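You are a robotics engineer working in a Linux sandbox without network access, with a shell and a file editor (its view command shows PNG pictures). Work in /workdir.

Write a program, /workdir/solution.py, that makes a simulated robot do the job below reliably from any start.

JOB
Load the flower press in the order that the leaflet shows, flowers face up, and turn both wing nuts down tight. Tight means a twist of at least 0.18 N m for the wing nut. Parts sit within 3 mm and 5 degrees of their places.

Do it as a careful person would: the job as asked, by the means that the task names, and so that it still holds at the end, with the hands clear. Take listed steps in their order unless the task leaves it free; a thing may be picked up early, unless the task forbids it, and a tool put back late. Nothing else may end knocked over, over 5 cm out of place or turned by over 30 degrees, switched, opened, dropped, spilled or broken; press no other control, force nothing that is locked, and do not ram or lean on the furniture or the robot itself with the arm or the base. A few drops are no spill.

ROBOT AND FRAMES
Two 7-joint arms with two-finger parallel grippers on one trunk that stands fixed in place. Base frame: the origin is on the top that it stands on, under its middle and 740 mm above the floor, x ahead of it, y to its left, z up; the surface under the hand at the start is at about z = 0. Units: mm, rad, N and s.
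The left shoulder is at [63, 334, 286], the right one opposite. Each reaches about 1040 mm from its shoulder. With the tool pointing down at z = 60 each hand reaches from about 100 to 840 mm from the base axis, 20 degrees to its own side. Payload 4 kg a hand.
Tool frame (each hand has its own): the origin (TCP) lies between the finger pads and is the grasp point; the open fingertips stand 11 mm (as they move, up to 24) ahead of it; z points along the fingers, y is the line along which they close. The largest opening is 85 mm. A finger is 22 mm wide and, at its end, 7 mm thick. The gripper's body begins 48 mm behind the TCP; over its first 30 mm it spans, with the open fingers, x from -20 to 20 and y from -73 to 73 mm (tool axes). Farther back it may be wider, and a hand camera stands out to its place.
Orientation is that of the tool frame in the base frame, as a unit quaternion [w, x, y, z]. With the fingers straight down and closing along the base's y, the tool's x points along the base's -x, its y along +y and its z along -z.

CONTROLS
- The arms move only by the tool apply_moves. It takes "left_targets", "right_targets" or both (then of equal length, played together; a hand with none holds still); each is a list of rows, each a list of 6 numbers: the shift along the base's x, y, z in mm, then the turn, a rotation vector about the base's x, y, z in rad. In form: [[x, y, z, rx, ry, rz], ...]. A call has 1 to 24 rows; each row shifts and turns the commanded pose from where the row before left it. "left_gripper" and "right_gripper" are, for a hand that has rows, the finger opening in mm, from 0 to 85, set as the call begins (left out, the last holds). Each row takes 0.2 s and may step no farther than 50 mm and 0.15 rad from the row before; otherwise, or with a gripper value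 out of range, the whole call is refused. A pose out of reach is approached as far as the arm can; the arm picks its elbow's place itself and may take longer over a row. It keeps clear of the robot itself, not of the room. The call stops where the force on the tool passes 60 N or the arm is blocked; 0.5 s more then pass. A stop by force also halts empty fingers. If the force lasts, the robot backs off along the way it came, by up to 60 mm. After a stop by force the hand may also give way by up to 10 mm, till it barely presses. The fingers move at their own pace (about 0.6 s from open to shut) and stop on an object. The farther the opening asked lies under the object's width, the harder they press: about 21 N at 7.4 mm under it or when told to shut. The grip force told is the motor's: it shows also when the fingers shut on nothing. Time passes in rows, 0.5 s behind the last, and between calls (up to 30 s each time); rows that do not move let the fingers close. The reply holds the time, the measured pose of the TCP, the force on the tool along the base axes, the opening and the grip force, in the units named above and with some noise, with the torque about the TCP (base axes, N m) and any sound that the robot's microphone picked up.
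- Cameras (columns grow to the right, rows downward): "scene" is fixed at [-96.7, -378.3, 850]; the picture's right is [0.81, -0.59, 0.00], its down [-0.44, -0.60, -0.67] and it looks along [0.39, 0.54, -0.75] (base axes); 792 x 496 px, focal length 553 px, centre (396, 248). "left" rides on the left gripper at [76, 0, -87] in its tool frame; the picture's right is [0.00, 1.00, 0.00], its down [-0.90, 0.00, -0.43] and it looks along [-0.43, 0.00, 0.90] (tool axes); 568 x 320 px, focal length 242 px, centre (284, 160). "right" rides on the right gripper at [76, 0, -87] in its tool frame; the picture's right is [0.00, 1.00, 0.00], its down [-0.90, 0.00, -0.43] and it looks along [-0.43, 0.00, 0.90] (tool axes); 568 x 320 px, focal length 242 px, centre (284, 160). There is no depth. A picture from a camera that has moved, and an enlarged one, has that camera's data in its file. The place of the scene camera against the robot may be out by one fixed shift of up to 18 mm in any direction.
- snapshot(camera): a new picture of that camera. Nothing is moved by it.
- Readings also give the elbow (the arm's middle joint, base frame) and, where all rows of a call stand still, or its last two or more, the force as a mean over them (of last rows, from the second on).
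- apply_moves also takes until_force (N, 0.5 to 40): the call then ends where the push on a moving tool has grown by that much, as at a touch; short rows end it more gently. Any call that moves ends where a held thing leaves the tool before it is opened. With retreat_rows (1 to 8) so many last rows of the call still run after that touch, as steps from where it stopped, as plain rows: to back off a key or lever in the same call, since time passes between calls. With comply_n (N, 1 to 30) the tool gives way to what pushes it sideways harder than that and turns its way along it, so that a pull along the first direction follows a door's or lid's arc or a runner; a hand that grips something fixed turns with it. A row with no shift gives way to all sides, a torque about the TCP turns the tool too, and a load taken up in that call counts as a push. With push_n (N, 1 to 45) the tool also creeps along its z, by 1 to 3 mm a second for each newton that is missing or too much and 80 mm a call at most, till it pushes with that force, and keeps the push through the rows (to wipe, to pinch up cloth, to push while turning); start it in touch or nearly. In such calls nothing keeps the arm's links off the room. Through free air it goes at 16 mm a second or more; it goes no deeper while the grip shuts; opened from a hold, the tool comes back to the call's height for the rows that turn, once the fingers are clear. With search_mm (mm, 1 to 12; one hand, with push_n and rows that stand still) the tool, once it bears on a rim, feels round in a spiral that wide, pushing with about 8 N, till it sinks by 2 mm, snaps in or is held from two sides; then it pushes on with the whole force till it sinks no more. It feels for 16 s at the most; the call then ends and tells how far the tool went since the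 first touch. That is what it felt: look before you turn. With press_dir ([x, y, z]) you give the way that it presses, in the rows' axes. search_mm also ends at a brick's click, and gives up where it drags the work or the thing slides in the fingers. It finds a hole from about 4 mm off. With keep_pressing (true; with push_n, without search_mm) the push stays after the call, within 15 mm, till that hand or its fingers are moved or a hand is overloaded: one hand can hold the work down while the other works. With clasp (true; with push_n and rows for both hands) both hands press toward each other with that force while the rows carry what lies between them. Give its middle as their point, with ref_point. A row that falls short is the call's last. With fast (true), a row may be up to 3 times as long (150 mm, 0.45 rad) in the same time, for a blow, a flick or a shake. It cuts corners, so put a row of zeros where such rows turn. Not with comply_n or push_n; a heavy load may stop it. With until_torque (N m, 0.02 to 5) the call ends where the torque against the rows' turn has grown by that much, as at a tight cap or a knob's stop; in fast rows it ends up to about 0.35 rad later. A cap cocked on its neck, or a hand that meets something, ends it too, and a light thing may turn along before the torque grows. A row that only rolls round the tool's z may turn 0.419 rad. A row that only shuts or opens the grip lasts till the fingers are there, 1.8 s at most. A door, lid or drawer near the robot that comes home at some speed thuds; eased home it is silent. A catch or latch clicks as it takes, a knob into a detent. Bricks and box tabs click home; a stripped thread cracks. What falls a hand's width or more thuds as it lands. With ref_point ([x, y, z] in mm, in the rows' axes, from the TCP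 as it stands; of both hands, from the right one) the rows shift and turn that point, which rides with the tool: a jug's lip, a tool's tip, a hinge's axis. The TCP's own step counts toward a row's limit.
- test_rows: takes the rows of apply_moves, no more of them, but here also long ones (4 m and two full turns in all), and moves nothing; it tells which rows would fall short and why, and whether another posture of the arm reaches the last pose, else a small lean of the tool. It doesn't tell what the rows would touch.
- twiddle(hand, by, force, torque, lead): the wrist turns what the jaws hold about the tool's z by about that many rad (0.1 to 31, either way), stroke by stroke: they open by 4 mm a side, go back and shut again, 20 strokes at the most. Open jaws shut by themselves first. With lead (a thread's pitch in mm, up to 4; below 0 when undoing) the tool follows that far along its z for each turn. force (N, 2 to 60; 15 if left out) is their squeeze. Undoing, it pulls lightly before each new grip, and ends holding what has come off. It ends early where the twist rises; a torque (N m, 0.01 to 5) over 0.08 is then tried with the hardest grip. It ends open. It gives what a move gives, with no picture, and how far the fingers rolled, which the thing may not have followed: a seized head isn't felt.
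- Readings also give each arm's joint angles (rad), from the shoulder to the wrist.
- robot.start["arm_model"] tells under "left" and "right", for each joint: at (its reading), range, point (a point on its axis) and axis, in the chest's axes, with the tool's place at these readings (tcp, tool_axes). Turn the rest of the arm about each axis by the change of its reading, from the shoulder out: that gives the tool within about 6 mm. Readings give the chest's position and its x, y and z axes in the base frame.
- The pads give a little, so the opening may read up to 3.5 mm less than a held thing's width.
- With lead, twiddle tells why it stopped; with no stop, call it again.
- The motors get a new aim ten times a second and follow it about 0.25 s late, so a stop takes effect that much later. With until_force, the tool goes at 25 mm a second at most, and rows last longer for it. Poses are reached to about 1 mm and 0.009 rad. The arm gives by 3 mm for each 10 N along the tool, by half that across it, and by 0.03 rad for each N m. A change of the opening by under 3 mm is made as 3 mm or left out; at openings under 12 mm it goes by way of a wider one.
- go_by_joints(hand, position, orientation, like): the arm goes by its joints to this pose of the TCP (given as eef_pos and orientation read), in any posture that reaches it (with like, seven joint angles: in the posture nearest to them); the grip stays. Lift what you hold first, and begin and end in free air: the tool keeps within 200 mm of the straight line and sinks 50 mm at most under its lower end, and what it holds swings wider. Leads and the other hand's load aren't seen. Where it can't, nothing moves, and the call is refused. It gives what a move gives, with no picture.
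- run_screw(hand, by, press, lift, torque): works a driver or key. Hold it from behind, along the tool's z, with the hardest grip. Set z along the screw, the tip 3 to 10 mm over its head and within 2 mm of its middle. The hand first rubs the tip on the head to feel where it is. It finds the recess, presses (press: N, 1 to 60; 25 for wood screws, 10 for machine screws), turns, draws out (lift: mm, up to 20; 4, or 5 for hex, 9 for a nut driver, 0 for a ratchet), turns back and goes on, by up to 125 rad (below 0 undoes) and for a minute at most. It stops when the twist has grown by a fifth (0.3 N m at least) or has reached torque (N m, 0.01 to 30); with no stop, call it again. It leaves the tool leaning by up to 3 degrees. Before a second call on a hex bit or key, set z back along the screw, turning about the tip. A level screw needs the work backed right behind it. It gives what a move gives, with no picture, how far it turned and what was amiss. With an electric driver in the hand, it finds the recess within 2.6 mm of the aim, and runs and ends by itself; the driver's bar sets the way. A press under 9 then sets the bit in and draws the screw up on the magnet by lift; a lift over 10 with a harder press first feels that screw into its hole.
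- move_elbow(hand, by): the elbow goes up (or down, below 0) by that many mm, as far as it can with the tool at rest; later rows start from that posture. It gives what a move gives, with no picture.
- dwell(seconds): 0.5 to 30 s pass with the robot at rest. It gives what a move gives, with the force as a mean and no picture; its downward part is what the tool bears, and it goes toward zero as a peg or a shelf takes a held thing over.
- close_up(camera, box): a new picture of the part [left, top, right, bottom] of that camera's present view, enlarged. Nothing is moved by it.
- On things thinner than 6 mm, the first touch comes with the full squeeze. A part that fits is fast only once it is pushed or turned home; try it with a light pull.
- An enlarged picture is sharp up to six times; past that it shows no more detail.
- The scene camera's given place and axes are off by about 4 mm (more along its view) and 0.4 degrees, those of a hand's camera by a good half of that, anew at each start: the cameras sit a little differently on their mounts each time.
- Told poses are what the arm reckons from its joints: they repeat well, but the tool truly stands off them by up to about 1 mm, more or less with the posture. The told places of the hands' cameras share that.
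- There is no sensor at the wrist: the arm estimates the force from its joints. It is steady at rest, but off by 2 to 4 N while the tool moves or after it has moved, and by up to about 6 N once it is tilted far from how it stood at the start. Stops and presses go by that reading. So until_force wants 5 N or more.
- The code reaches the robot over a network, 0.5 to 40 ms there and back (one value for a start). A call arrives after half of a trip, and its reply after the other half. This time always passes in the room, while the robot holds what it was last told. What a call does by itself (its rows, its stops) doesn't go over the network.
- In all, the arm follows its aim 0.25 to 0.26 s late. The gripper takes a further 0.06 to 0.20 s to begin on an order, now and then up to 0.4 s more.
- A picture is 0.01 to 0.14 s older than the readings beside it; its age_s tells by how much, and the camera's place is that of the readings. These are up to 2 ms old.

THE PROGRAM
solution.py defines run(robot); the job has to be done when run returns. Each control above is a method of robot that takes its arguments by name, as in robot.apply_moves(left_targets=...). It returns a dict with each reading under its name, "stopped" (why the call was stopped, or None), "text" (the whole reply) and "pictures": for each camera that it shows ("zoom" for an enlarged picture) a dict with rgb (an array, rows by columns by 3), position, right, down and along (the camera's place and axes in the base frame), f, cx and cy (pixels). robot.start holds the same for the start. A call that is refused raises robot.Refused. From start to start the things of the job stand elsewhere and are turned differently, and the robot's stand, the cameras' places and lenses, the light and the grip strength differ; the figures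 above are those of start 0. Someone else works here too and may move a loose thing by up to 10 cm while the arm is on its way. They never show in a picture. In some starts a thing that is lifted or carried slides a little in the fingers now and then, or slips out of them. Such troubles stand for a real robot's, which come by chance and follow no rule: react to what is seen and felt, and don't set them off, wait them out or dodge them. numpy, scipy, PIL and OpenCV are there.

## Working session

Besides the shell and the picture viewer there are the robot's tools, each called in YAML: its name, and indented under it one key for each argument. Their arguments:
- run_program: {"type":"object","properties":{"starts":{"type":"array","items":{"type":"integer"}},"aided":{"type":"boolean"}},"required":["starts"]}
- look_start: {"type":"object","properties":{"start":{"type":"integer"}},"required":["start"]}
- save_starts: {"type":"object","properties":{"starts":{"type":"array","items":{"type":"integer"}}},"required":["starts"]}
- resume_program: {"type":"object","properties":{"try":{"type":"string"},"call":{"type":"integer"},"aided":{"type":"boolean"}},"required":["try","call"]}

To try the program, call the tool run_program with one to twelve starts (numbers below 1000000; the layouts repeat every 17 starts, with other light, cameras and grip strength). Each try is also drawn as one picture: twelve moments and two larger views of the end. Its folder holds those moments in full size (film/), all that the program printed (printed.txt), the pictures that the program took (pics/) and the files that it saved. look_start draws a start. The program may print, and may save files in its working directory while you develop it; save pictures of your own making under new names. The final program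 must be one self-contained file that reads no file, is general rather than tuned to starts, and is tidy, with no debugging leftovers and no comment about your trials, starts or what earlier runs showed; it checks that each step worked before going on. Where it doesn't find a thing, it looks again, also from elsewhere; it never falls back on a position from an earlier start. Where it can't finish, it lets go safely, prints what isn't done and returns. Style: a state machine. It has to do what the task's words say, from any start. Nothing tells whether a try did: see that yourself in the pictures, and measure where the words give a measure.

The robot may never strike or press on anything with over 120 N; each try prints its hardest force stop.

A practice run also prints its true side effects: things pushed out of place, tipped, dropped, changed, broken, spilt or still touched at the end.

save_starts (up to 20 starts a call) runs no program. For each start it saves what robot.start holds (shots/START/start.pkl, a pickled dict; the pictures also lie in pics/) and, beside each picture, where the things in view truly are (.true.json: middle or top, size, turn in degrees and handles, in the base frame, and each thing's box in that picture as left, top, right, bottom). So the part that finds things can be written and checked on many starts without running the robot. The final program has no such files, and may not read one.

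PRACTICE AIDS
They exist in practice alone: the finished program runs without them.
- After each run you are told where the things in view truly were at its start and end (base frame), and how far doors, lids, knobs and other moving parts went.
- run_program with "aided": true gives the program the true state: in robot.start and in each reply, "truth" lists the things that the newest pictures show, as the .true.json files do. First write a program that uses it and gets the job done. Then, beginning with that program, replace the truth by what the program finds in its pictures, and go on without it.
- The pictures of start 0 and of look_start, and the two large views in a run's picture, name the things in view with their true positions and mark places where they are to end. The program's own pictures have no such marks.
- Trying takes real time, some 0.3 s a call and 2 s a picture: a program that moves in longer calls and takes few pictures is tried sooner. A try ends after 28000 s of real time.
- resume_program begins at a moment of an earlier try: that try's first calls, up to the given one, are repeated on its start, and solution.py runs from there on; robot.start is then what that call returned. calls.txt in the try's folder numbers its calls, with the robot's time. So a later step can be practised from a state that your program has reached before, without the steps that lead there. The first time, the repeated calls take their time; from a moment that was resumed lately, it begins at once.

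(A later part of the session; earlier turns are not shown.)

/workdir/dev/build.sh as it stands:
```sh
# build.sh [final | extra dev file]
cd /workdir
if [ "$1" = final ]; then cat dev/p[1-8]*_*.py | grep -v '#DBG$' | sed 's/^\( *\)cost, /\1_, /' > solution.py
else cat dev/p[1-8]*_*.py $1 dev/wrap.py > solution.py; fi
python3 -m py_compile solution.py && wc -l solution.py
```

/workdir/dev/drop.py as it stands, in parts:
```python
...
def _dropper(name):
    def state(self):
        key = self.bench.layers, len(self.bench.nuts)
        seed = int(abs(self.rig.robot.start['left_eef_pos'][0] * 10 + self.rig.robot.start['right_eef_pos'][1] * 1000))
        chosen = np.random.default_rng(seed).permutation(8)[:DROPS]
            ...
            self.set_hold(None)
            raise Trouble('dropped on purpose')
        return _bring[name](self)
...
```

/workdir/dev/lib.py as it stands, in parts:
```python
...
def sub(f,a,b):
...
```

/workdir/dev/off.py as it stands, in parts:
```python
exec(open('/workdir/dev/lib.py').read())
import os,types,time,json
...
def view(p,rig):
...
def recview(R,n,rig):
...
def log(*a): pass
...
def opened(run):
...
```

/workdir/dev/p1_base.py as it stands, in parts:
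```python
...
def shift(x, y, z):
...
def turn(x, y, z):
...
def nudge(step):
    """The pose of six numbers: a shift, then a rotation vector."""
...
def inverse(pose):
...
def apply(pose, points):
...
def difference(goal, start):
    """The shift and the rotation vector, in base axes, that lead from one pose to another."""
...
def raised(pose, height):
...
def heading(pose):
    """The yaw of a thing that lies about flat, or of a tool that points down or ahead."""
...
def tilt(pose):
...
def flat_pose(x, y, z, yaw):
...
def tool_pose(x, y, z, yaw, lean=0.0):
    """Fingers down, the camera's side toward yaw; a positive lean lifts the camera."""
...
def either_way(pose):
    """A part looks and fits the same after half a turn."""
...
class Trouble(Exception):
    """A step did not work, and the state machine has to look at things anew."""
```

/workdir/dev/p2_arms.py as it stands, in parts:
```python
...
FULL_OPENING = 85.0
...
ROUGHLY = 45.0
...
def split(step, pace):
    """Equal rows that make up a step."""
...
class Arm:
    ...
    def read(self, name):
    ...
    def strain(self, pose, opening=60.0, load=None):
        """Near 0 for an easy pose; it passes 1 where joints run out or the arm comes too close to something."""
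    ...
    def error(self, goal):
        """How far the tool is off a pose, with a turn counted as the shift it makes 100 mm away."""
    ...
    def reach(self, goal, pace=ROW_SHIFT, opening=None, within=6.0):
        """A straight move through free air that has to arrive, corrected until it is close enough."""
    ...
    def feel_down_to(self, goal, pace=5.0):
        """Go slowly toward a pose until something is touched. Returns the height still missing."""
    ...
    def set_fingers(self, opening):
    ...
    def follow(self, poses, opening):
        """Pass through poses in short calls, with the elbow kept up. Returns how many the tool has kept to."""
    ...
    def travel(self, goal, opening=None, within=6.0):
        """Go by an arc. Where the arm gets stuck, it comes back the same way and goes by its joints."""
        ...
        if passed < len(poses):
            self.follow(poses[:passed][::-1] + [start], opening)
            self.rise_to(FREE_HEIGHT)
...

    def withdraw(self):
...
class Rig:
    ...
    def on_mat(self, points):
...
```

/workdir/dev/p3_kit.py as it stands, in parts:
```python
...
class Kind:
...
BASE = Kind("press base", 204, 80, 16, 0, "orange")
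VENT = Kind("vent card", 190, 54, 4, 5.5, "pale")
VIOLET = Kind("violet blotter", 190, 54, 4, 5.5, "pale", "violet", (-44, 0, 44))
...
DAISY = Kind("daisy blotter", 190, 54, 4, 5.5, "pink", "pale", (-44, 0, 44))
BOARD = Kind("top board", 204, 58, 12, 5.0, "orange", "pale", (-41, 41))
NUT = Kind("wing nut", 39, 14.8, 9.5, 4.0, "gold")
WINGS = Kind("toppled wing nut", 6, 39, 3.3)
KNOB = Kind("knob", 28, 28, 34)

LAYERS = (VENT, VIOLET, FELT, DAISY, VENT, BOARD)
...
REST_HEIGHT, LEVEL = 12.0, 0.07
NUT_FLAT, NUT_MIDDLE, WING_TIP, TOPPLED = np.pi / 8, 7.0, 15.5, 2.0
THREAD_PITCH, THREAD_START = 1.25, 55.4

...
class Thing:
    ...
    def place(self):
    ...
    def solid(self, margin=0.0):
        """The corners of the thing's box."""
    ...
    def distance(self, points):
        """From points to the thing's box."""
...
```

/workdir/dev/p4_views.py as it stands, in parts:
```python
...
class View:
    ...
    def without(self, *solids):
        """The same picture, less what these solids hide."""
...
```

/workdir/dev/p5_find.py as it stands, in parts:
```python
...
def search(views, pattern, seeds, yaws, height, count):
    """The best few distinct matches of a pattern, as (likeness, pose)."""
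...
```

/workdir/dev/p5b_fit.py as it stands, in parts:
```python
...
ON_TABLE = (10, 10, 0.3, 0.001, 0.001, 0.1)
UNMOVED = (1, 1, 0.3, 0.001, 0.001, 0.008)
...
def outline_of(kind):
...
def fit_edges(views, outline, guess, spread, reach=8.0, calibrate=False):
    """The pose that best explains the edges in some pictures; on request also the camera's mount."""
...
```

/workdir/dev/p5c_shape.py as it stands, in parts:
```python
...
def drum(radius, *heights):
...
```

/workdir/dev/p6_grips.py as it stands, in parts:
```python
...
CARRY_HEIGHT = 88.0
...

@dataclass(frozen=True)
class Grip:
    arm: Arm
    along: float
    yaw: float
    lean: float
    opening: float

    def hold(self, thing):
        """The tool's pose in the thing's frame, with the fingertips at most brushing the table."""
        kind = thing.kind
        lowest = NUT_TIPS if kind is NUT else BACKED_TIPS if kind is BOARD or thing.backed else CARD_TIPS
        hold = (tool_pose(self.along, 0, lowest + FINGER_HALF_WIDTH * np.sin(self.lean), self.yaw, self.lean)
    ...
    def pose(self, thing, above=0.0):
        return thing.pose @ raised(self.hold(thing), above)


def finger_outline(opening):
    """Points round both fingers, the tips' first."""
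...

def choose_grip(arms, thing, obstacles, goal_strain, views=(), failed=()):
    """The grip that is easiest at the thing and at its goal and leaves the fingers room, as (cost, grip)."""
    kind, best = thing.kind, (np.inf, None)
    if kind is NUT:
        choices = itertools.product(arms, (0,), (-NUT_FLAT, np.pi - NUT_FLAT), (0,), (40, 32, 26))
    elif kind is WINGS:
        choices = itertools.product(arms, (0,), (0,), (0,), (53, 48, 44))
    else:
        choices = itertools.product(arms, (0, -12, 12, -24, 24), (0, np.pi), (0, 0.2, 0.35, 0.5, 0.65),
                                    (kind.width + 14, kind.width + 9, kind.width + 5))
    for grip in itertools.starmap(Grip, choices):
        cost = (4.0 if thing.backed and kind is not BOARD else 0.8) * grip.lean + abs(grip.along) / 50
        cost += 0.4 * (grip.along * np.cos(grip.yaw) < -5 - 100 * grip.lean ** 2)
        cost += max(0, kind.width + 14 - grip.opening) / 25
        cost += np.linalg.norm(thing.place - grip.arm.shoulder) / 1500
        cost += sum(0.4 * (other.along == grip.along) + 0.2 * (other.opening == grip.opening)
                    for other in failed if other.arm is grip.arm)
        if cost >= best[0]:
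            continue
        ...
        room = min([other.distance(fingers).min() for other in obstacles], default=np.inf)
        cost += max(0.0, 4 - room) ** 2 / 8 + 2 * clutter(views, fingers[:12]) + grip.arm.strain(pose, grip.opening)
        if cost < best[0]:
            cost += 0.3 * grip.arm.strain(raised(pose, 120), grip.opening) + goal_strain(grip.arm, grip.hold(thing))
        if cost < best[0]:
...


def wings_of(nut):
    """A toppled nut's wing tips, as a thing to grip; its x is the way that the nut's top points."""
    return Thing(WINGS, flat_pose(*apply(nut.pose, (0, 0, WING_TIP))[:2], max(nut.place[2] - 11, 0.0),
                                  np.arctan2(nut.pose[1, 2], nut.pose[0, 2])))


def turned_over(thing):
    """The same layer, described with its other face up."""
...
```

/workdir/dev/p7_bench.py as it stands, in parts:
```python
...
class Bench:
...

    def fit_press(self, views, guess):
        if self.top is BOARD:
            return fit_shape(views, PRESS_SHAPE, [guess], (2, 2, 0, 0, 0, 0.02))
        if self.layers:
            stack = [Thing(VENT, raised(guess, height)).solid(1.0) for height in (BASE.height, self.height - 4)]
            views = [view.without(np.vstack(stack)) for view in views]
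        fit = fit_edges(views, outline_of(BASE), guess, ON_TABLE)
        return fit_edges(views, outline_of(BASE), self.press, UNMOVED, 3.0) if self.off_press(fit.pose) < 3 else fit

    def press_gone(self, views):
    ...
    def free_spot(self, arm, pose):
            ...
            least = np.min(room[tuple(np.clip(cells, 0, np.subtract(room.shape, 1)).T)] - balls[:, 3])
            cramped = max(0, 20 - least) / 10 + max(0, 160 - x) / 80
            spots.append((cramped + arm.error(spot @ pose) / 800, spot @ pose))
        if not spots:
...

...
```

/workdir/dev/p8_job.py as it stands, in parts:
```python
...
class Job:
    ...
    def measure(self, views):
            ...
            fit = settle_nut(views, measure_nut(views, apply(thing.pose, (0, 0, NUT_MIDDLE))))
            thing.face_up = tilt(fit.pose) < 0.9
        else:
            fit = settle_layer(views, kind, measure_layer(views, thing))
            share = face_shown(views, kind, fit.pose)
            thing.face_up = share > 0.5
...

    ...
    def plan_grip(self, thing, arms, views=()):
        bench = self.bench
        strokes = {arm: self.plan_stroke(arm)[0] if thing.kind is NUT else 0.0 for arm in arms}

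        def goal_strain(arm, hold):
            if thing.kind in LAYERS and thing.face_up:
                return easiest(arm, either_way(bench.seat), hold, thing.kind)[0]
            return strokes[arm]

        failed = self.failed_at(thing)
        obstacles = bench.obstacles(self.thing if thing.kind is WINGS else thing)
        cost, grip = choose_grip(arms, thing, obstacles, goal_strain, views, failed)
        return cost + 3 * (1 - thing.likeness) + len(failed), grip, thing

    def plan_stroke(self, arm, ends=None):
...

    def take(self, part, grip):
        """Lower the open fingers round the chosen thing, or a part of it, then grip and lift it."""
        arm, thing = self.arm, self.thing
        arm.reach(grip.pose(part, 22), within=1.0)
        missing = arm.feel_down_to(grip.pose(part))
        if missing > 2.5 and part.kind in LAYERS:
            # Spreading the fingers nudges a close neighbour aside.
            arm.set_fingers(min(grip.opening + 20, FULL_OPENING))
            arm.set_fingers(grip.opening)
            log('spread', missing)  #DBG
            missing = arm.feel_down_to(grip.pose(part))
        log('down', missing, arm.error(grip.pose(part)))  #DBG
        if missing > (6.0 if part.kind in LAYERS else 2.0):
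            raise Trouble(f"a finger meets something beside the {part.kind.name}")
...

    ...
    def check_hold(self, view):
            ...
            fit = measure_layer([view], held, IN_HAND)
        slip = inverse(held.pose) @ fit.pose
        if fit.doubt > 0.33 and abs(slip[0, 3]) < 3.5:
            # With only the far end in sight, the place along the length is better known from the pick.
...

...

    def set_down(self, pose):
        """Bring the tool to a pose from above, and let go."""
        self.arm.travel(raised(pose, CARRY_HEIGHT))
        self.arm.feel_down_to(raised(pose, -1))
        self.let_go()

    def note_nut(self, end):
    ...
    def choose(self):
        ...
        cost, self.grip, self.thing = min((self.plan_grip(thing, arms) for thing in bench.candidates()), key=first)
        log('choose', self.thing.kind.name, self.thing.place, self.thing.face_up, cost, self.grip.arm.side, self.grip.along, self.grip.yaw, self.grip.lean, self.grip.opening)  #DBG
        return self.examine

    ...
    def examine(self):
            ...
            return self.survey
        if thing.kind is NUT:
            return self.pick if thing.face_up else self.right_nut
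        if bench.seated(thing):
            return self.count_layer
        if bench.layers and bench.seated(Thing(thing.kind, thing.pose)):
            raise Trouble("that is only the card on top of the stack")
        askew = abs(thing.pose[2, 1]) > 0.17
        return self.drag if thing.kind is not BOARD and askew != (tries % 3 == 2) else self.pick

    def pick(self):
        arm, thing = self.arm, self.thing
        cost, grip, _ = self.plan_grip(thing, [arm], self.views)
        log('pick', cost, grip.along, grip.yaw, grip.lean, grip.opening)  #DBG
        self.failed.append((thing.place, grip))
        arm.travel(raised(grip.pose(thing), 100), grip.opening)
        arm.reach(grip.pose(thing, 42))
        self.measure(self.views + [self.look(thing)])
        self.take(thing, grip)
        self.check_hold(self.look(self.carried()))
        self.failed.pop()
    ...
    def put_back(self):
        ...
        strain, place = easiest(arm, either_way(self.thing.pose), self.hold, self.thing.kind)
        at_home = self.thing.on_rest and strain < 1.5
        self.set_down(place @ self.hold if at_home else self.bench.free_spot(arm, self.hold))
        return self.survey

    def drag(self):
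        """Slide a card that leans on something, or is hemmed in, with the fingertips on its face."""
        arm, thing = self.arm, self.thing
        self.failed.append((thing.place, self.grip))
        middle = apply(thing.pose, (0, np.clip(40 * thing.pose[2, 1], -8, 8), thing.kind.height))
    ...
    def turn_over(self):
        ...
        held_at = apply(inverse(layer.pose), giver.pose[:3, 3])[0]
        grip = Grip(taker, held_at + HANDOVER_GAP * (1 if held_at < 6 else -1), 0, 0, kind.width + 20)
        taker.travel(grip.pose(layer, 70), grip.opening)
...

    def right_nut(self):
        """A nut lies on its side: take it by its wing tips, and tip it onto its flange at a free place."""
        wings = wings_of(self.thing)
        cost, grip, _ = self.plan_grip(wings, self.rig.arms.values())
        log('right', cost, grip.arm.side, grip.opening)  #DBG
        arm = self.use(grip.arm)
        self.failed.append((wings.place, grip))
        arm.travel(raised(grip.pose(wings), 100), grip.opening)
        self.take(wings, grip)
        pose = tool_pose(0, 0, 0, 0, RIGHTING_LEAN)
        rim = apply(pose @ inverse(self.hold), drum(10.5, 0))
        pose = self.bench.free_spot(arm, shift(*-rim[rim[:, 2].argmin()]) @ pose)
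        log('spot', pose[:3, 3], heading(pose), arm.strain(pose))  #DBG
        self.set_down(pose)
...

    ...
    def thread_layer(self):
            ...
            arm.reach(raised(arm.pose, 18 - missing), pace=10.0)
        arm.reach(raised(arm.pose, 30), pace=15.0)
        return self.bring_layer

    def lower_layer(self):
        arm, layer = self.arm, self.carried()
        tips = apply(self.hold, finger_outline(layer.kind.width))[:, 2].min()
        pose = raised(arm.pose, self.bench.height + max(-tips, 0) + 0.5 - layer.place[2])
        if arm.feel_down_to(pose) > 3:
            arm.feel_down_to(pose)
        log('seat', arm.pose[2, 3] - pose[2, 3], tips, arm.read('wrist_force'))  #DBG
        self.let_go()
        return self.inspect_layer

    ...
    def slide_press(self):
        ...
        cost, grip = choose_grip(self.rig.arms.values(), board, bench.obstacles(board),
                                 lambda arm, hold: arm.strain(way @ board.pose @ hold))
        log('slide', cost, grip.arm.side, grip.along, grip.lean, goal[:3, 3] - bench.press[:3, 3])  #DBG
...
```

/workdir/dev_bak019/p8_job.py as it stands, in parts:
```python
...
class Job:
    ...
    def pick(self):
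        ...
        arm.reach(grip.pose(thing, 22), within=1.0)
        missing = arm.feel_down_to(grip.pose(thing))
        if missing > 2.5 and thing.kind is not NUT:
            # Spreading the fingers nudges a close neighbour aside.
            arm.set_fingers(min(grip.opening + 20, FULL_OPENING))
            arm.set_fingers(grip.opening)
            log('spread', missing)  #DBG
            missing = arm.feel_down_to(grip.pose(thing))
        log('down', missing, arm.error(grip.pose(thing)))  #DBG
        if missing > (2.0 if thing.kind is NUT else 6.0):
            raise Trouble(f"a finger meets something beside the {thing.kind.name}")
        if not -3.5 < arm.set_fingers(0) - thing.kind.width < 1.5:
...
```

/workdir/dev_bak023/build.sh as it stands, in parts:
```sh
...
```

```bash
cd /workdir
cat > w/e1.py <<'E'
exec(open('/workdir/dev/lib.py').read())
# 1 hold
sub('p8','''        slip = inverse(held.pose) @ fit.pose
        if fit.doubt''','''        slip = nudge(difference(inverse(held.pose) @ fit.pose, np.eye(4)))
        if fit.doubt''')
# 2 retrace
sub('p2','''            self.follow(poses[:passed][::-1] + [start], opening)''','''            self.follow(poses[:max(passed - 2, 0)][::-1] + [start], opening)''')
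# 3 press
sub('p7','''        if self.layers:
            stack = [Thing(VENT, raised(guess, height)).solid(1.0) for height in (BASE.height, self.height - 4)]
            views = [view.without(np.vstack(stack)) for view in views]
        fit = fit_edges(views, outline_of(BASE), guess, ON_TABLE)
        return fit_edges(views, outline_of(BASE), self.press, UNMOVED, 3.0) if self.off_press(fit.pose) < 3 else fit
''','''        fit = self.fit_base(views, guess, ON_TABLE, 8.0)
        if self.off_press(fit.pose) < 3:
            return self.fit_base(views, self.press, UNMOVED, 3.0)
        return self.fit_base(views, flat_pose(*fit.pose[:2, 3], 0, heading(fit.pose)), ON_TABLE, 4.0)
''')
sub('p7','''    def fit_press(self, views, guess):
''','''    def fit_base(self, views, guess, spread, reach):
        """Measure the press by those edges of its base that the cards leave in sight."""
        if self.layers:
            stack = [Thing(VENT, raised(guess, height)).solid(1.0) for height in (BASE.height, self.height - 4)]
            views = [view.without(np.vstack(stack)) for view in views]
        return fit_edges(views, outline_of(BASE), guess, spread, reach)

    def fit_press(self, views, guess):
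''')
sub('p8','''        arm.reach(raised(arm.pose, 30), pace=15.0)
        return self.bring_layer
''','''        arm.reach(raised(arm.pose, 30), pace=15.0)
        return self.check_press

    def check_press(self):
        """The layer does not go on, so the free hand takes a clear look at the press."""
        helper = self.arm.other
        self.arm.withdraw()
        helper.travel(hover_pose(helper, apply(self.bench.press, (0, 0, 165))), FULL_OPENING, ROUGHLY)
        self.bench.measure_press([look(self.rig, helper)])
        helper.withdraw()
        return self.bring_layer
''')
# 5 parts
sub('p3','''WINGS = Kind("toppled wing nut", 6, 39, 3.3)
''','''WING_FACES = Kind("nut's wings", 39, 3.3, 8.5)
WING_TIPS = Kind("toppled wing nut", 6, 39, 3.3)
''')
sub('p3','''NUT_FLAT, NUT_MIDDLE, WING_TIP, TOPPLED = np.pi / 8, 7.0, 15.5, 2.0
''','''NUT_FLAT, TOPPLED = np.pi / 8, 2.0
NUT_MIDDLE, OVER_HUB, WING_TIP = 7.0, 12.7, 15.5
''')
sub('p6','''@dataclass(frozen=True)
class Grip:
    arm: Arm
    along: float
    yaw: float
    lean: float
    opening: float

    def hold(self, thing):
        """The tool's pose in the thing's frame, with the fingertips at most brushing the table."""
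        kind = thing.kind
''','''def part_of(thing, kind):
    """A thing itself, an upright nut's wings, or a toppled nut's wing tips with x the way that its top points."""
    pose = thing.pose
    if kind is WING_FACES:
        return Thing(kind, raised(pose, OVER_HUB))
    if kind is WING_TIPS:
        return Thing(kind, flat_pose(*apply(pose, (0, 0, WING_TIP))[:2], max(pose[2, 3] - 11, 0.0),
                                     np.arctan2(pose[1, 2], pose[0, 2])))
    return thing


@dataclass(frozen=True)
class Grip:
    arm: Arm
    part: Kind
    along: float
    yaw: float
    lean: float
    opening: float

    @property
    def makeshift(self):
        """Whether it only serves to carry a nut to a better place."""
        return self.part is WING_FACES or self.part is WING_TIPS and bool(self.yaw or self.lean)

    def hold(self, thing):
        """The tool's pose in the gripped part's frame, with the fingertips at most brushing the table."""
        thing, kind = part_of(thing, self.part), self.part
''')
sub('p6','''        return thing.pose @ raised(self.hold(thing), above)
''','''        return part_of(thing, self.part).pose @ raised(self.hold(thing), above)
''')
sub('p6','''def choose_grip(arms, thing, obstacles, goal_strain, views=(), failed=()):
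    """The grip that is easiest at the thing and at its goal and leaves the fingers room, as (cost, grip)."""
    kind, best = thing.kind, (np.inf, None)
    if kind is NUT:
        choices = itertools.product(arms, (0,), (-NUT_FLAT, np.pi - NUT_FLAT), (0,), (40, 32, 26))
    elif kind is WINGS:
        choices = itertools.product(arms, (0,), (0,), (0,), (53, 48, 44))
    else:
        choices = itertools.product(arms, (0, -12, 12, -24, 24), (0, np.pi), (0, 0.2, 0.35, 0.5, 0.65),
                                    (kind.width + 14, kind.width + 9, kind.width + 5))
    for grip in itertools.starmap(Grip, choices):
        cost = (4.0 if thing.backed and kind is not BOARD else 0.8) * grip.lean + abs(grip.along) / 50
        cost += 0.4 * (grip.along * np.cos(grip.yaw) < -5 - 100 * grip.lean ** 2)
        cost += max(0, kind.width + 14 - grip.opening) / 25
        cost += np.linalg.norm(thing.place - grip.arm.shoulder) / 1500
        cost += sum(0.4 * (other.along == grip.along) + 0.2 * (other.opening == grip.opening)
                    for other in failed if other.arm is grip.arm)
''','''def possible_grips(arms, thing):
    """A nut is best taken by its hub, and anything else across its width."""
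    part = thing.kind if thing.kind is not NUT else WING_FACES if thing.face_up else WING_TIPS
    hub = itertools.product(arms, [NUT] * (part is WING_FACES), (0,), (-NUT_FLAT, np.pi - NUT_FLAT), (0,), (40, 32, 26))
    across = itertools.product(arms, [part], [x for x in (0, -12, 12, -24, 24) if abs(x) < part.length / 3],
                               (0, np.pi), (0, 0.2, 0.35, 0.5, 0.65), part.width + np.array([14, 9, 5]))
    return itertools.starmap(Grip, itertools.chain(hub, across))


def choose_grip(arms, thing, obstacles, goal_strain, views=(), failed=()):
    """The grip that is easiest at the thing and at its goal and leaves the fingers room, as (cost, grip)."""
    best = np.inf, None
    for grip in possible_grips(arms, thing):
        thin_and_backed = grip.part.height < 5 and part_of(thing, grip.part).backed
        cost = (4.0 if thin_and_backed else 0.8) * grip.lean + abs(grip.along) / 50 + 1.5 * grip.makeshift
        cost += 0.4 * (grip.along * np.cos(grip.yaw) < -5 - 100 * grip.lean ** 2)
        cost += max(0, grip.part.width + 14 - grip.opening) / 25
        cost += np.linalg.norm(thing.place - grip.arm.shoulder) / 1500
        cost += sum(0.6 * (other.makeshift == grip.makeshift) for other in failed)
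        cost += sum(0.4 * (other.along == grip.along) + 0.2 * (other.opening == grip.opening)
                    for other in failed if other.arm is grip.arm)
''')
sub('p6','''grip.opening) + goal_strain(grip.arm, grip.hold(thing))''','''grip.opening) + goal_strain(grip)''')
sub('p6','''def wings_of(nut):
    """A toppled nut's wing tips, as a thing to grip; its x is the way that the nut's top points."""
    return Thing(WINGS, flat_pose(*apply(nut.pose, (0, 0, WING_TIP))[:2], max(nut.place[2] - 11, 0.0),
                                  np.arctan2(nut.pose[1, 2], nut.pose[0, 2])))


''','')
sub('p8','''        bench = self.bench
        strokes = {arm: self.plan_stroke(arm)[0] if thing.kind is NUT else 0.0 for arm in arms}

        def goal_strain(arm, hold):
            if thing.kind in LAYERS and thing.face_up:
                return easiest(arm, either_way(bench.seat), hold, thing.kind)[0]
            return strokes[arm]

        failed = self.failed_at(thing)
        obstacles = bench.obstacles(self.thing if thing.kind is WINGS else thing)
        cost, grip = choose_grip(arms, thing, obstacles, goal_strain, views, failed)
        return cost + 3 * (1 - thing.likeness) + len(failed), grip, thing
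''','''        """The best grip on a thing, as (cost, grip, thing)."""
        bench, failed = self.bench, self.failed_at(thing)
        strokes = {arm: self.plan_stroke(arm)[0] if thing.kind is NUT else 0.0 for arm in arms}

        def goal_strain(grip):
            if thing.kind in LAYERS and thing.face_up:
                return easiest(grip.arm, either_way(bench.seat), grip.hold(thing), thing.kind)[0]
            return strokes[grip.arm] if grip.part is NUT else min(strokes.values())

        cost, grip = choose_grip(arms, thing, bench.obstacles(thing), goal_strain, views, failed)
        return cost + 3 * (1 - thing.likeness) + 0.4 * len(failed), grip, thing
''')
sub('p8','''    def take(self, part, grip):
        """Lower the open fingers round the chosen thing, or a part of it, then grip and lift it."""
        arm, thing = self.arm, self.thing
        arm.reach(grip.pose(part, 22), within=1.0)
        missing = arm.feel_down_to(grip.pose(part))
        if missing > 2.5 and part.kind in LAYERS:
''','''    def take(self):
        """Lower the open fingers round the chosen thing, or a part of it, then grip and lift it."""
        arm, thing, grip = self.arm, self.thing, self.grip
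        arm.reach(grip.pose(thing, 22), within=1.0)
        missing = arm.feel_down_to(grip.pose(thing))
        if missing > 2.5 and thing.kind in LAYERS:
''')
sub('p8','''            missing = arm.feel_down_to(grip.pose(part))
        log('down', missing, arm.error(grip.pose(part)))  #DBG
        if missing > (6.0 if part.kind in LAYERS else 2.0):
            raise Trouble(f"a finger meets something beside the {part.kind.name}")
        self.close_on(arm, part.kind)
        self.set_hold(inverse(thing.pose) @ arm.pose)
        self.bench.forget(thing)
        arm.reach(raised(arm.pose, CARRY_HEIGHT - part.solid()[:, 2].min()), pace=20.0)
''','''            missing = arm.feel_down_to(grip.pose(thing))
        log('down', missing, arm.error(grip.pose(thing)))  #DBG
        if missing > {NUT: 2.0, WING_TIPS: 2.0}.get(grip.part, 6.0):
            raise Trouble(f"a finger meets something beside the {thing.kind.name}")
        self.close_on(arm, grip.part)
        log('closed', arm.opening)  #DBG
        self.set_hold(inverse(thing.pose) @ arm.pose)
        self.bench.forget(thing)
        arm.reach(raised(arm.pose, CARRY_HEIGHT - thing.solid()[:, 2].min()), pace=20.0)
''')
sub('p8','''        if thing.kind is NUT:
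            return self.pick if thing.face_up else self.right_nut
        if bench.seated(thing):
            return self.count_layer
        if bench.layers and bench.seated(Thing(thing.kind, thing.pose)):
            raise Trouble("that is only the card on top of the stack")
        askew = abs(thing.pose[2, 1]) > 0.17
        return self.drag if thing.kind is not BOARD and askew != (tries % 3 == 2) else self.pick

    def pick(self):
        arm, thing = self.arm, self.thing
        cost, grip, _ = self.plan_grip(thing, [arm], self.views)
        log('pick', cost, grip.along, grip.yaw, grip.lean, grip.opening)  #DBG
        self.failed.append((thing.place, grip))
        arm.travel(raised(grip.pose(thing), 100), grip.opening)
        arm.reach(grip.pose(thing, 42))
        self.measure(self.views + [self.look(thing)])
        self.take(thing, grip)
''','''        if thing.kind in LAYERS and bench.seated(thing):
            return self.count_layer
        if thing.kind in LAYERS and bench.layers and bench.seated(Thing(thing.kind, thing.pose)):
            raise Trouble("that is only the card on top of the stack")
        toppled = thing.kind is NUT and not thing.face_up
        cost, self.grip, _ = self.plan_grip(thing, [arm] + [arm.other] * toppled, self.views)
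        log('grip', cost, self.grip.arm.side, self.grip.part.name, self.grip.along, self.grip.yaw, self.grip.lean, self.grip.opening)  #DBG
        if thing.kind in (NUT, BOARD):
            return self.pick if self.grip.part is thing.kind else self.move_nut
        askew = abs(thing.pose[2, 1]) > 0.17
        return self.drag if (tries % 6 < 5 if askew else tries % 3 == 2) else self.pick

    def pick(self):
        arm, thing, grip = self.arm, self.thing, self.grip
        self.failed.append((thing.place, grip))
        arm.travel(raised(grip.pose(thing), 100), grip.opening)
        arm.reach(grip.pose(thing, 42))
        self.measure(self.views + [self.look(thing)])
        self.take()
''')
sub('p8','''    def right_nut(self):
        """A nut lies on its side: take it by its wing tips, and tip it onto its flange at a free place."""
        wings = wings_of(self.thing)
        cost, grip, _ = self.plan_grip(wings, self.rig.arms.values())
        log('right', cost, grip.arm.side, grip.opening)  #DBG
        arm = self.use(grip.arm)
        self.failed.append((wings.place, grip))
        arm.travel(raised(grip.pose(wings), 100), grip.opening)
        self.take(wings, grip)
        pose = tool_pose(0, 0, 0, 0, RIGHTING_LEAN)
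        rim = apply(pose @ inverse(self.hold), drum(10.5, 0))
        pose = self.bench.free_spot(arm, shift(*-rim[rim[:, 2].argmin()]) @ pose)
''','''    def move_nut(self):
        """A nut is hemmed in or lies on its side: take it by its wings to a free place, and tip it onto its flange."""
        arm, grip = self.use(self.grip.arm), self.grip
        self.failed.append((self.thing.place, grip))
        arm.travel(raised(grip.pose(self.thing), 100), grip.opening)
        self.take()
        pose = tool_pose(0, 0, 0, 0, grip.lean if grip.makeshift else RIGHTING_LEAN)
        rim = apply(pose @ inverse(self.hold), drum(10.5, 0))
        pose = self.bench.free_spot(arm, shift(*-rim[rim[:, 2].argmin()]) @ pose)
''')
sub('p8','''        grip = Grip(taker, held_at''','''        grip = Grip(taker, kind, held_at''')
sub('p8','''                                 lambda arm, hold: arm.strain(way @ board.pose @ hold))''','''                                 lambda each: each.arm.strain(way @ each.pose(board)))''')
sub('p8','''self.grip.arm.side, self.grip.along, self.grip.yaw, self.grip.lean, self.grip.opening)  #DBG
        return self.examine''','''self.grip.arm.side, self.grip.part.name, self.grip.along, self.grip.yaw, self.grip.lean, self.grip.opening)  #DBG
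        return self.examine''')
# 6 free spot
sub('p7','''            cramped = max(0, 20 - least) / 10 + max(0, 160 - x) / 80
''','''            near = min(np.linalg.norm(each.shoulder[:2] - (x, y)) for each in self.rig.arms.values())
            cramped = max(0, 20 - least) / 10 + max(0, 160 - x) / 80 + max(0, 300 - near) / 60
''')
# 7 nut on wood
sub('p8','''            thing.face_up = tilt(fit.pose) < 0.9
''','''            thing.face_up = tilt(fit.pose) < 0.9
            # Before the press's wood the brass shows only faintly.
            fit.support += 0.15 * (fit.pose[2, 3] > BASE.height)
''')
E
python3 w/e1.py && sh dev/build.sh && python3 dev/fake.py | tail -5; cat dev/plan17.py
```

```text
2163 solution.py
   0    0 survey [301.11 -20.16   0.  ] ('felt', [375.0, 295.0], 1.0, True) ('top ', [495.0, -245.0], 1.0, True) ('vent', [409.0, -274.0], 1.0, True) ('dais', [324.0, -295.0], 1.0, True) ('vent', [290.0, 258.0], 0.85, True) ('viol', [209.0, 219.0], 0.85, True) ('wing', [168.0, 122.0], 0.85, True) ('wing', [149.0, -73.0], 0.85, True)
   0    0 choose vent card [ 408.6  -274.27   10.  ] True 0.51 right vent card 0 0 0 68
   0    0 measure vent card 0.99 0.41 [ 407.25 -274.11   15.72] [103.56   0.28] True
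   0    0 grip 0.47 right vent card 0 0 0 68
   0    0 choose wing nut [167.69 121.83   0.  ] True 0.85 right wing nut 0 2.75 0 40
exec(open('/workdir/dev/off.py').read())
for n in map(int,sys.argv[1:]):
    st=pickle.load(open(f'/workdir/shots/{n}/start.pkl','rb'))
    job=Job(types.SimpleNamespace(start=st)); b=job.bench; rig=job.rig
    b.note_room([View(p,rig,rig.arms.get(c)) for c,p in st['pictures'].items()])
    T=things(layout_truth(n)); 
    U=[]
    for t in T:
        if not any(t.kind is u.kind and np.linalg.norm(t.place-u.place)<10 for u in U): U.append(t)
    B=[t for t in U if t.kind is BASE]
    if not B: print(n,'no base'); continue
    b.press=B[0].pose; b.press[2,3]=0; b.loose=[t for t in U if t.kind is not BASE]
    out=[]
    for t in b.loose:
        b.layers=6 if t.kind is NUT else LAYERS.index(t.kind)
        if t.kind is NUT: t.pose[2,3]=0
        elif t.kind is not BOARD: t.pose[2,3]=12
        c=[job.plan_grip(t,[a])[0] for a in rig.arms.values()]
        out.append('%s %s%.1f'%(t.kind.name[:3],'LR'[int(np.argmin(c))],min(c)))
    print(n,b.press[:2,3].round(),' | '.join(out),flush=True)
```

```bash
cd /workdir && cat > w/e1.py <<'E'
exec(open('/workdir/dev/lib.py').read())
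sub('p8','''        self.take()
        pose = tool_pose(0, 0, 0, 0, grip.lean if grip.makeshift else RIGHTING_LEAN)
        rim = apply(pose @ inverse(self.hold), drum(10.5, 0))
        pose = self.bench.free_spot(arm, shift(*-rim[rim[:, 2].argmin()]) @ pose)
        log('spot', pose[:3, 3], heading(pose), arm.strain(pose))  #DBG
        self.set_down(pose)
        return self.survey
''','''        self.take()
        return self.put_back
''')
sub('p8','''        """A nut is hemmed in or lies on its side: take it by its wings to a free place, and tip it onto its flange."""''',
'''        """A nut is hemmed in or lies on its side: take it by its wings, to stand it on a free place."""''')
sub('p8','''        at_home = self.thing.on_rest and strain < 1.5
        self.set_down(place @ self.hold if at_home else self.bench.free_spot(arm, self.hold))
        return self.survey
''','''        at_home = self.thing.on_rest and strain < 1.5
        pose = place @ self.hold if at_home else self.bench.free_spot(arm, self.resting_hold())
        log('spot', pose[:3, 3], heading(pose), arm.strain(pose))  #DBG
        arm.travel(raised(pose, CARRY_HEIGHT))
        arm.feel_down_to(raised(pose, -1))
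        self.let_go()
        return self.survey
''')
sub('p8','''    def set_down(self, pose):
        """Bring the tool to a pose from above, and let go."""
        self.arm.travel(raised(pose, CARRY_HEIGHT))
        self.arm.feel_down_to(raised(pose, -1))
        self.let_go()
''','''    def resting_hold(self):
        """The tool's pose that lays the held thing on the origin. A toppled nut is tipped onto its flange."""
        if self.grip.part is self.thing.kind:
            return self.hold
        pose = tool_pose(0, 0, 0, 0, self.grip.lean if self.grip.makeshift else RIGHTING_LEAN)
        rim = apply(pose @ inverse(self.hold), drum(10.5, 0))
        return shift(*-rim[rim[:, 2].argmin()]) @ pose
''')
E
python3 w/e1.py
cat > dev/drop2.py <<'E'


# dev only: turn one blotter face down, then drop nuts at awkward places again and again; no threading
SEED = {}
_bring_layer = Job.bring_layer
def seed_of(self): return int(abs(self.rig.robot.start['left_eef_pos'][0] * 10 + self.rig.robot.start['right_eef_pos'][1] * 1000))
def bring_layer(self):
    if FLIP and self.thing.kind is (VIOLET, DAISY)[seed_of(self) % 2] and 'flip' not in SEED:
        SEED['flip'] = 1; log('FLIP'); return self.turn_over
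    return _bring_layer(self)
def bring_nut(self):
    n = SEED['n'] = SEED.get('n', 0) + 1
    log('GOT NUT', n)
    b, arm = self.bench, self.arm
    rng = np.random.default_rng(seed_of(self) + n)
    mode = (seed_of(self) + n) % 3 if n <= NUT_DROPS else 3
    if mode == 3: self.put_back(); return None
    best = None
    for _ in range(60):
        yaw = rng.uniform(-np.pi, np.pi)
        if mode == 0: p = apply(b.press, (rng.uniform(-70, 70), rng.choice([-1, 1]) * rng.uniform(54, 64), rng.uniform(20, 50)))
        if mode == 1: p = apply(b.press, (rng.choice([-1, 1]) * rng.uniform(22, 50), rng.uniform(-12, 12), 76))
        if mode == 2:
            a = rng.uniform(-1.3, 1.3); p = np.r_[list(self.rig.arms.values())[rng.integers(2)].shoulder[:2] + rng.uniform(150, 230) * np.array([np.cos(a), np.sin(a)]), rng.uniform(20, 100)]
            if not self.rig.on_mat(p): continue
        above = flat_pose(*p, yaw)
        f = apply(above @ self.hold, finger_outline(30))
        if min(o.distance(f).min() for o in b.obstacles(self.thing)) < 2: continue
        s = arm.strain(above @ self.hold)
        if best is None or s < best[0]: best = s, above
        if s < 0.6: break
    if best and best[0] < 1.2:
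        above = best[1]
        arm.travel(raised(above, 90) @ self.hold); arm.reach(above @ self.hold)
        log('DROP', mode, above[:3, 3], (inverse(b.press) @ above)[:3, 3])
        arm.set_fingers(30); arm.reach(raised(arm.pose, 30)); self.set_hold(None); self.failed.clear(); self.strokes += 1
        raise Trouble('dropped on purpose')
    return self.bring_nut
FLIP, NUT_DROPS = True, 6
Job.bring_layer, Job.bring_nut = bring_layer, bring_nut
E
sh dev/build.sh dev/drop2.py && python3 dev/fake.py | tail -3; cat > w/g1.py <<'E'
exec(open('/workdir/dev/off.py').read())
for run,press,yaw,nut,ny in (('024_start107',(325.65,121.9),None,(268.67,121.47,0),67.5),('024_start104',(340.8,140.56),None,(319,158,48),103),('024_start106',None,None,(243.65,-235,0),41.3),('024_start110',None,None,(358.8,-55.5,48),86)):
    R,rig=opened(run); job=Job(types.SimpleNamespace(start=R[0][2])); b=job.bench
    import re
    l=[l for l in open(f'runs/{run}/log.txt') if re.search(r'\d press ',l)][-1]
    m=re.search(r'\[([^\]]*)\] (\S+)',l); b.press=flat_pose(*np.array(m[1].split(),float)[:2],0,np.radians(float(m[2]))); b.layers=6
    b.note_room([recview([('s',{'camera':c},dict(R[0][2],pictures={c:R[0][2]['pictures'][c]}))],0,job.rig) for c in('scene','left','right')])
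    for up in (True,False):
      t=Thing(NUT,flat_pose(*nut,np.radians(ny))@(np.eye(4) if up else shift(0,0,10.4)@turn(2,0,0)),up)
      for a in job.rig.arms.values():
        t0=time.time(); c,g,_=job.plan_grip(t,[a]); print(run,up,a.side,'%.2f'%c,g.part.name,g.along,'%.2f'%g.yaw,g.lean,g.opening,'strain %.2f'%a.strain(g.pose(t),g.opening),'%.1fs'%(time.time()-t0))
E
python3 w/g1.py
```

```text
2204 solution.py
   0    0 measure vent card 0.99 0.41 [ 407.25 -274.11   15.72] [103.56   0.28] True
   0    0 grip 0.47 right vent card 0 0 0 68
   0    0 choose wing nut [167.69 121.83   0.  ] True 0.85 right wing nut 0 2.75 0 40
024_start107 True left 2.57 nut's wings -12 3.14 0 17.3 strain 0.40 0.1s
024_start107 True right 2.62 wing nut 0 -0.39 0 40 strain 0.00 0.1s
024_start107 False left 3.02 toppled wing nut 0 0.00 0 53 strain 0.48 0.1s
024_start107 False right 2.66 toppled wing nut 0 0.00 0 53 strain 0.00 0.0s
024_start104 True left 2.16 nut's wings 12 0.00 0 17.3 strain 0.02 0.1s
024_start104 True right 2.28 nut's wings 12 0.00 0 17.3 strain 0.00 0.1s
024_start104 False left 2.55 toppled wing nut 0 0.00 0 53 strain 0.00 0.0s
024_start104 False right 2.69 toppled wing nut 0 0.00 0 53 strain 0.00 0.0s
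024_start106 True left 2.41 nut's wings 0 3.14 0.5 17.3 strain 0.00 0.1s
024_start106 True right 4.20 nut's wings 0 3.14 0.35 17.3 strain 1.68 0.1s
024_start106 False left 3.29 toppled wing nut 0 0.00 0.2 53 strain 0.00 0.0s
024_start106 False right 5.36 toppled wing nut 0 3.14 0.35 53 strain 2.08 0.1s
024_start110 True left 0.47 wing nut 0 2.75 0 40 strain 0.00 0.0s
024_start110 True right 0.52 wing nut 0 -0.39 0 40 strain 0.00 0.0s
024_start110 False left 2.67 toppled wing nut 0 0.00 0 53 strain 0.00 0.0s
024_start110 False right 2.62 toppled wing nut 0 0.00 0 53 strain 0.00 0.0s
```

```bash
cd /workdir && python3 - <<'E'
exec(open('/workdir/dev/lib.py').read())
sub('p6','''        cost += max(0.0, 4 - room) ** 2 / 8 + 2 * clutter(views, fingers[:12]) + grip.arm.strain(pose, grip.opening)
''','''        cost += max(0.0, 4 - room) ** 2 / (4 if thing.kind is NUT else 8) + 2 * clutter(views, fingers[:12])
        cost += grip.arm.strain(pose, grip.opening)
''')
E
sh dev/build.sh dev/drop2.py && python3 dev/fake.py | tail -1
```

```text
2205 solution.py
   0    0 choose wing nut [167.69 121.83   0.  ] True 0.85 right wing nut 0 2.75 0 40
```

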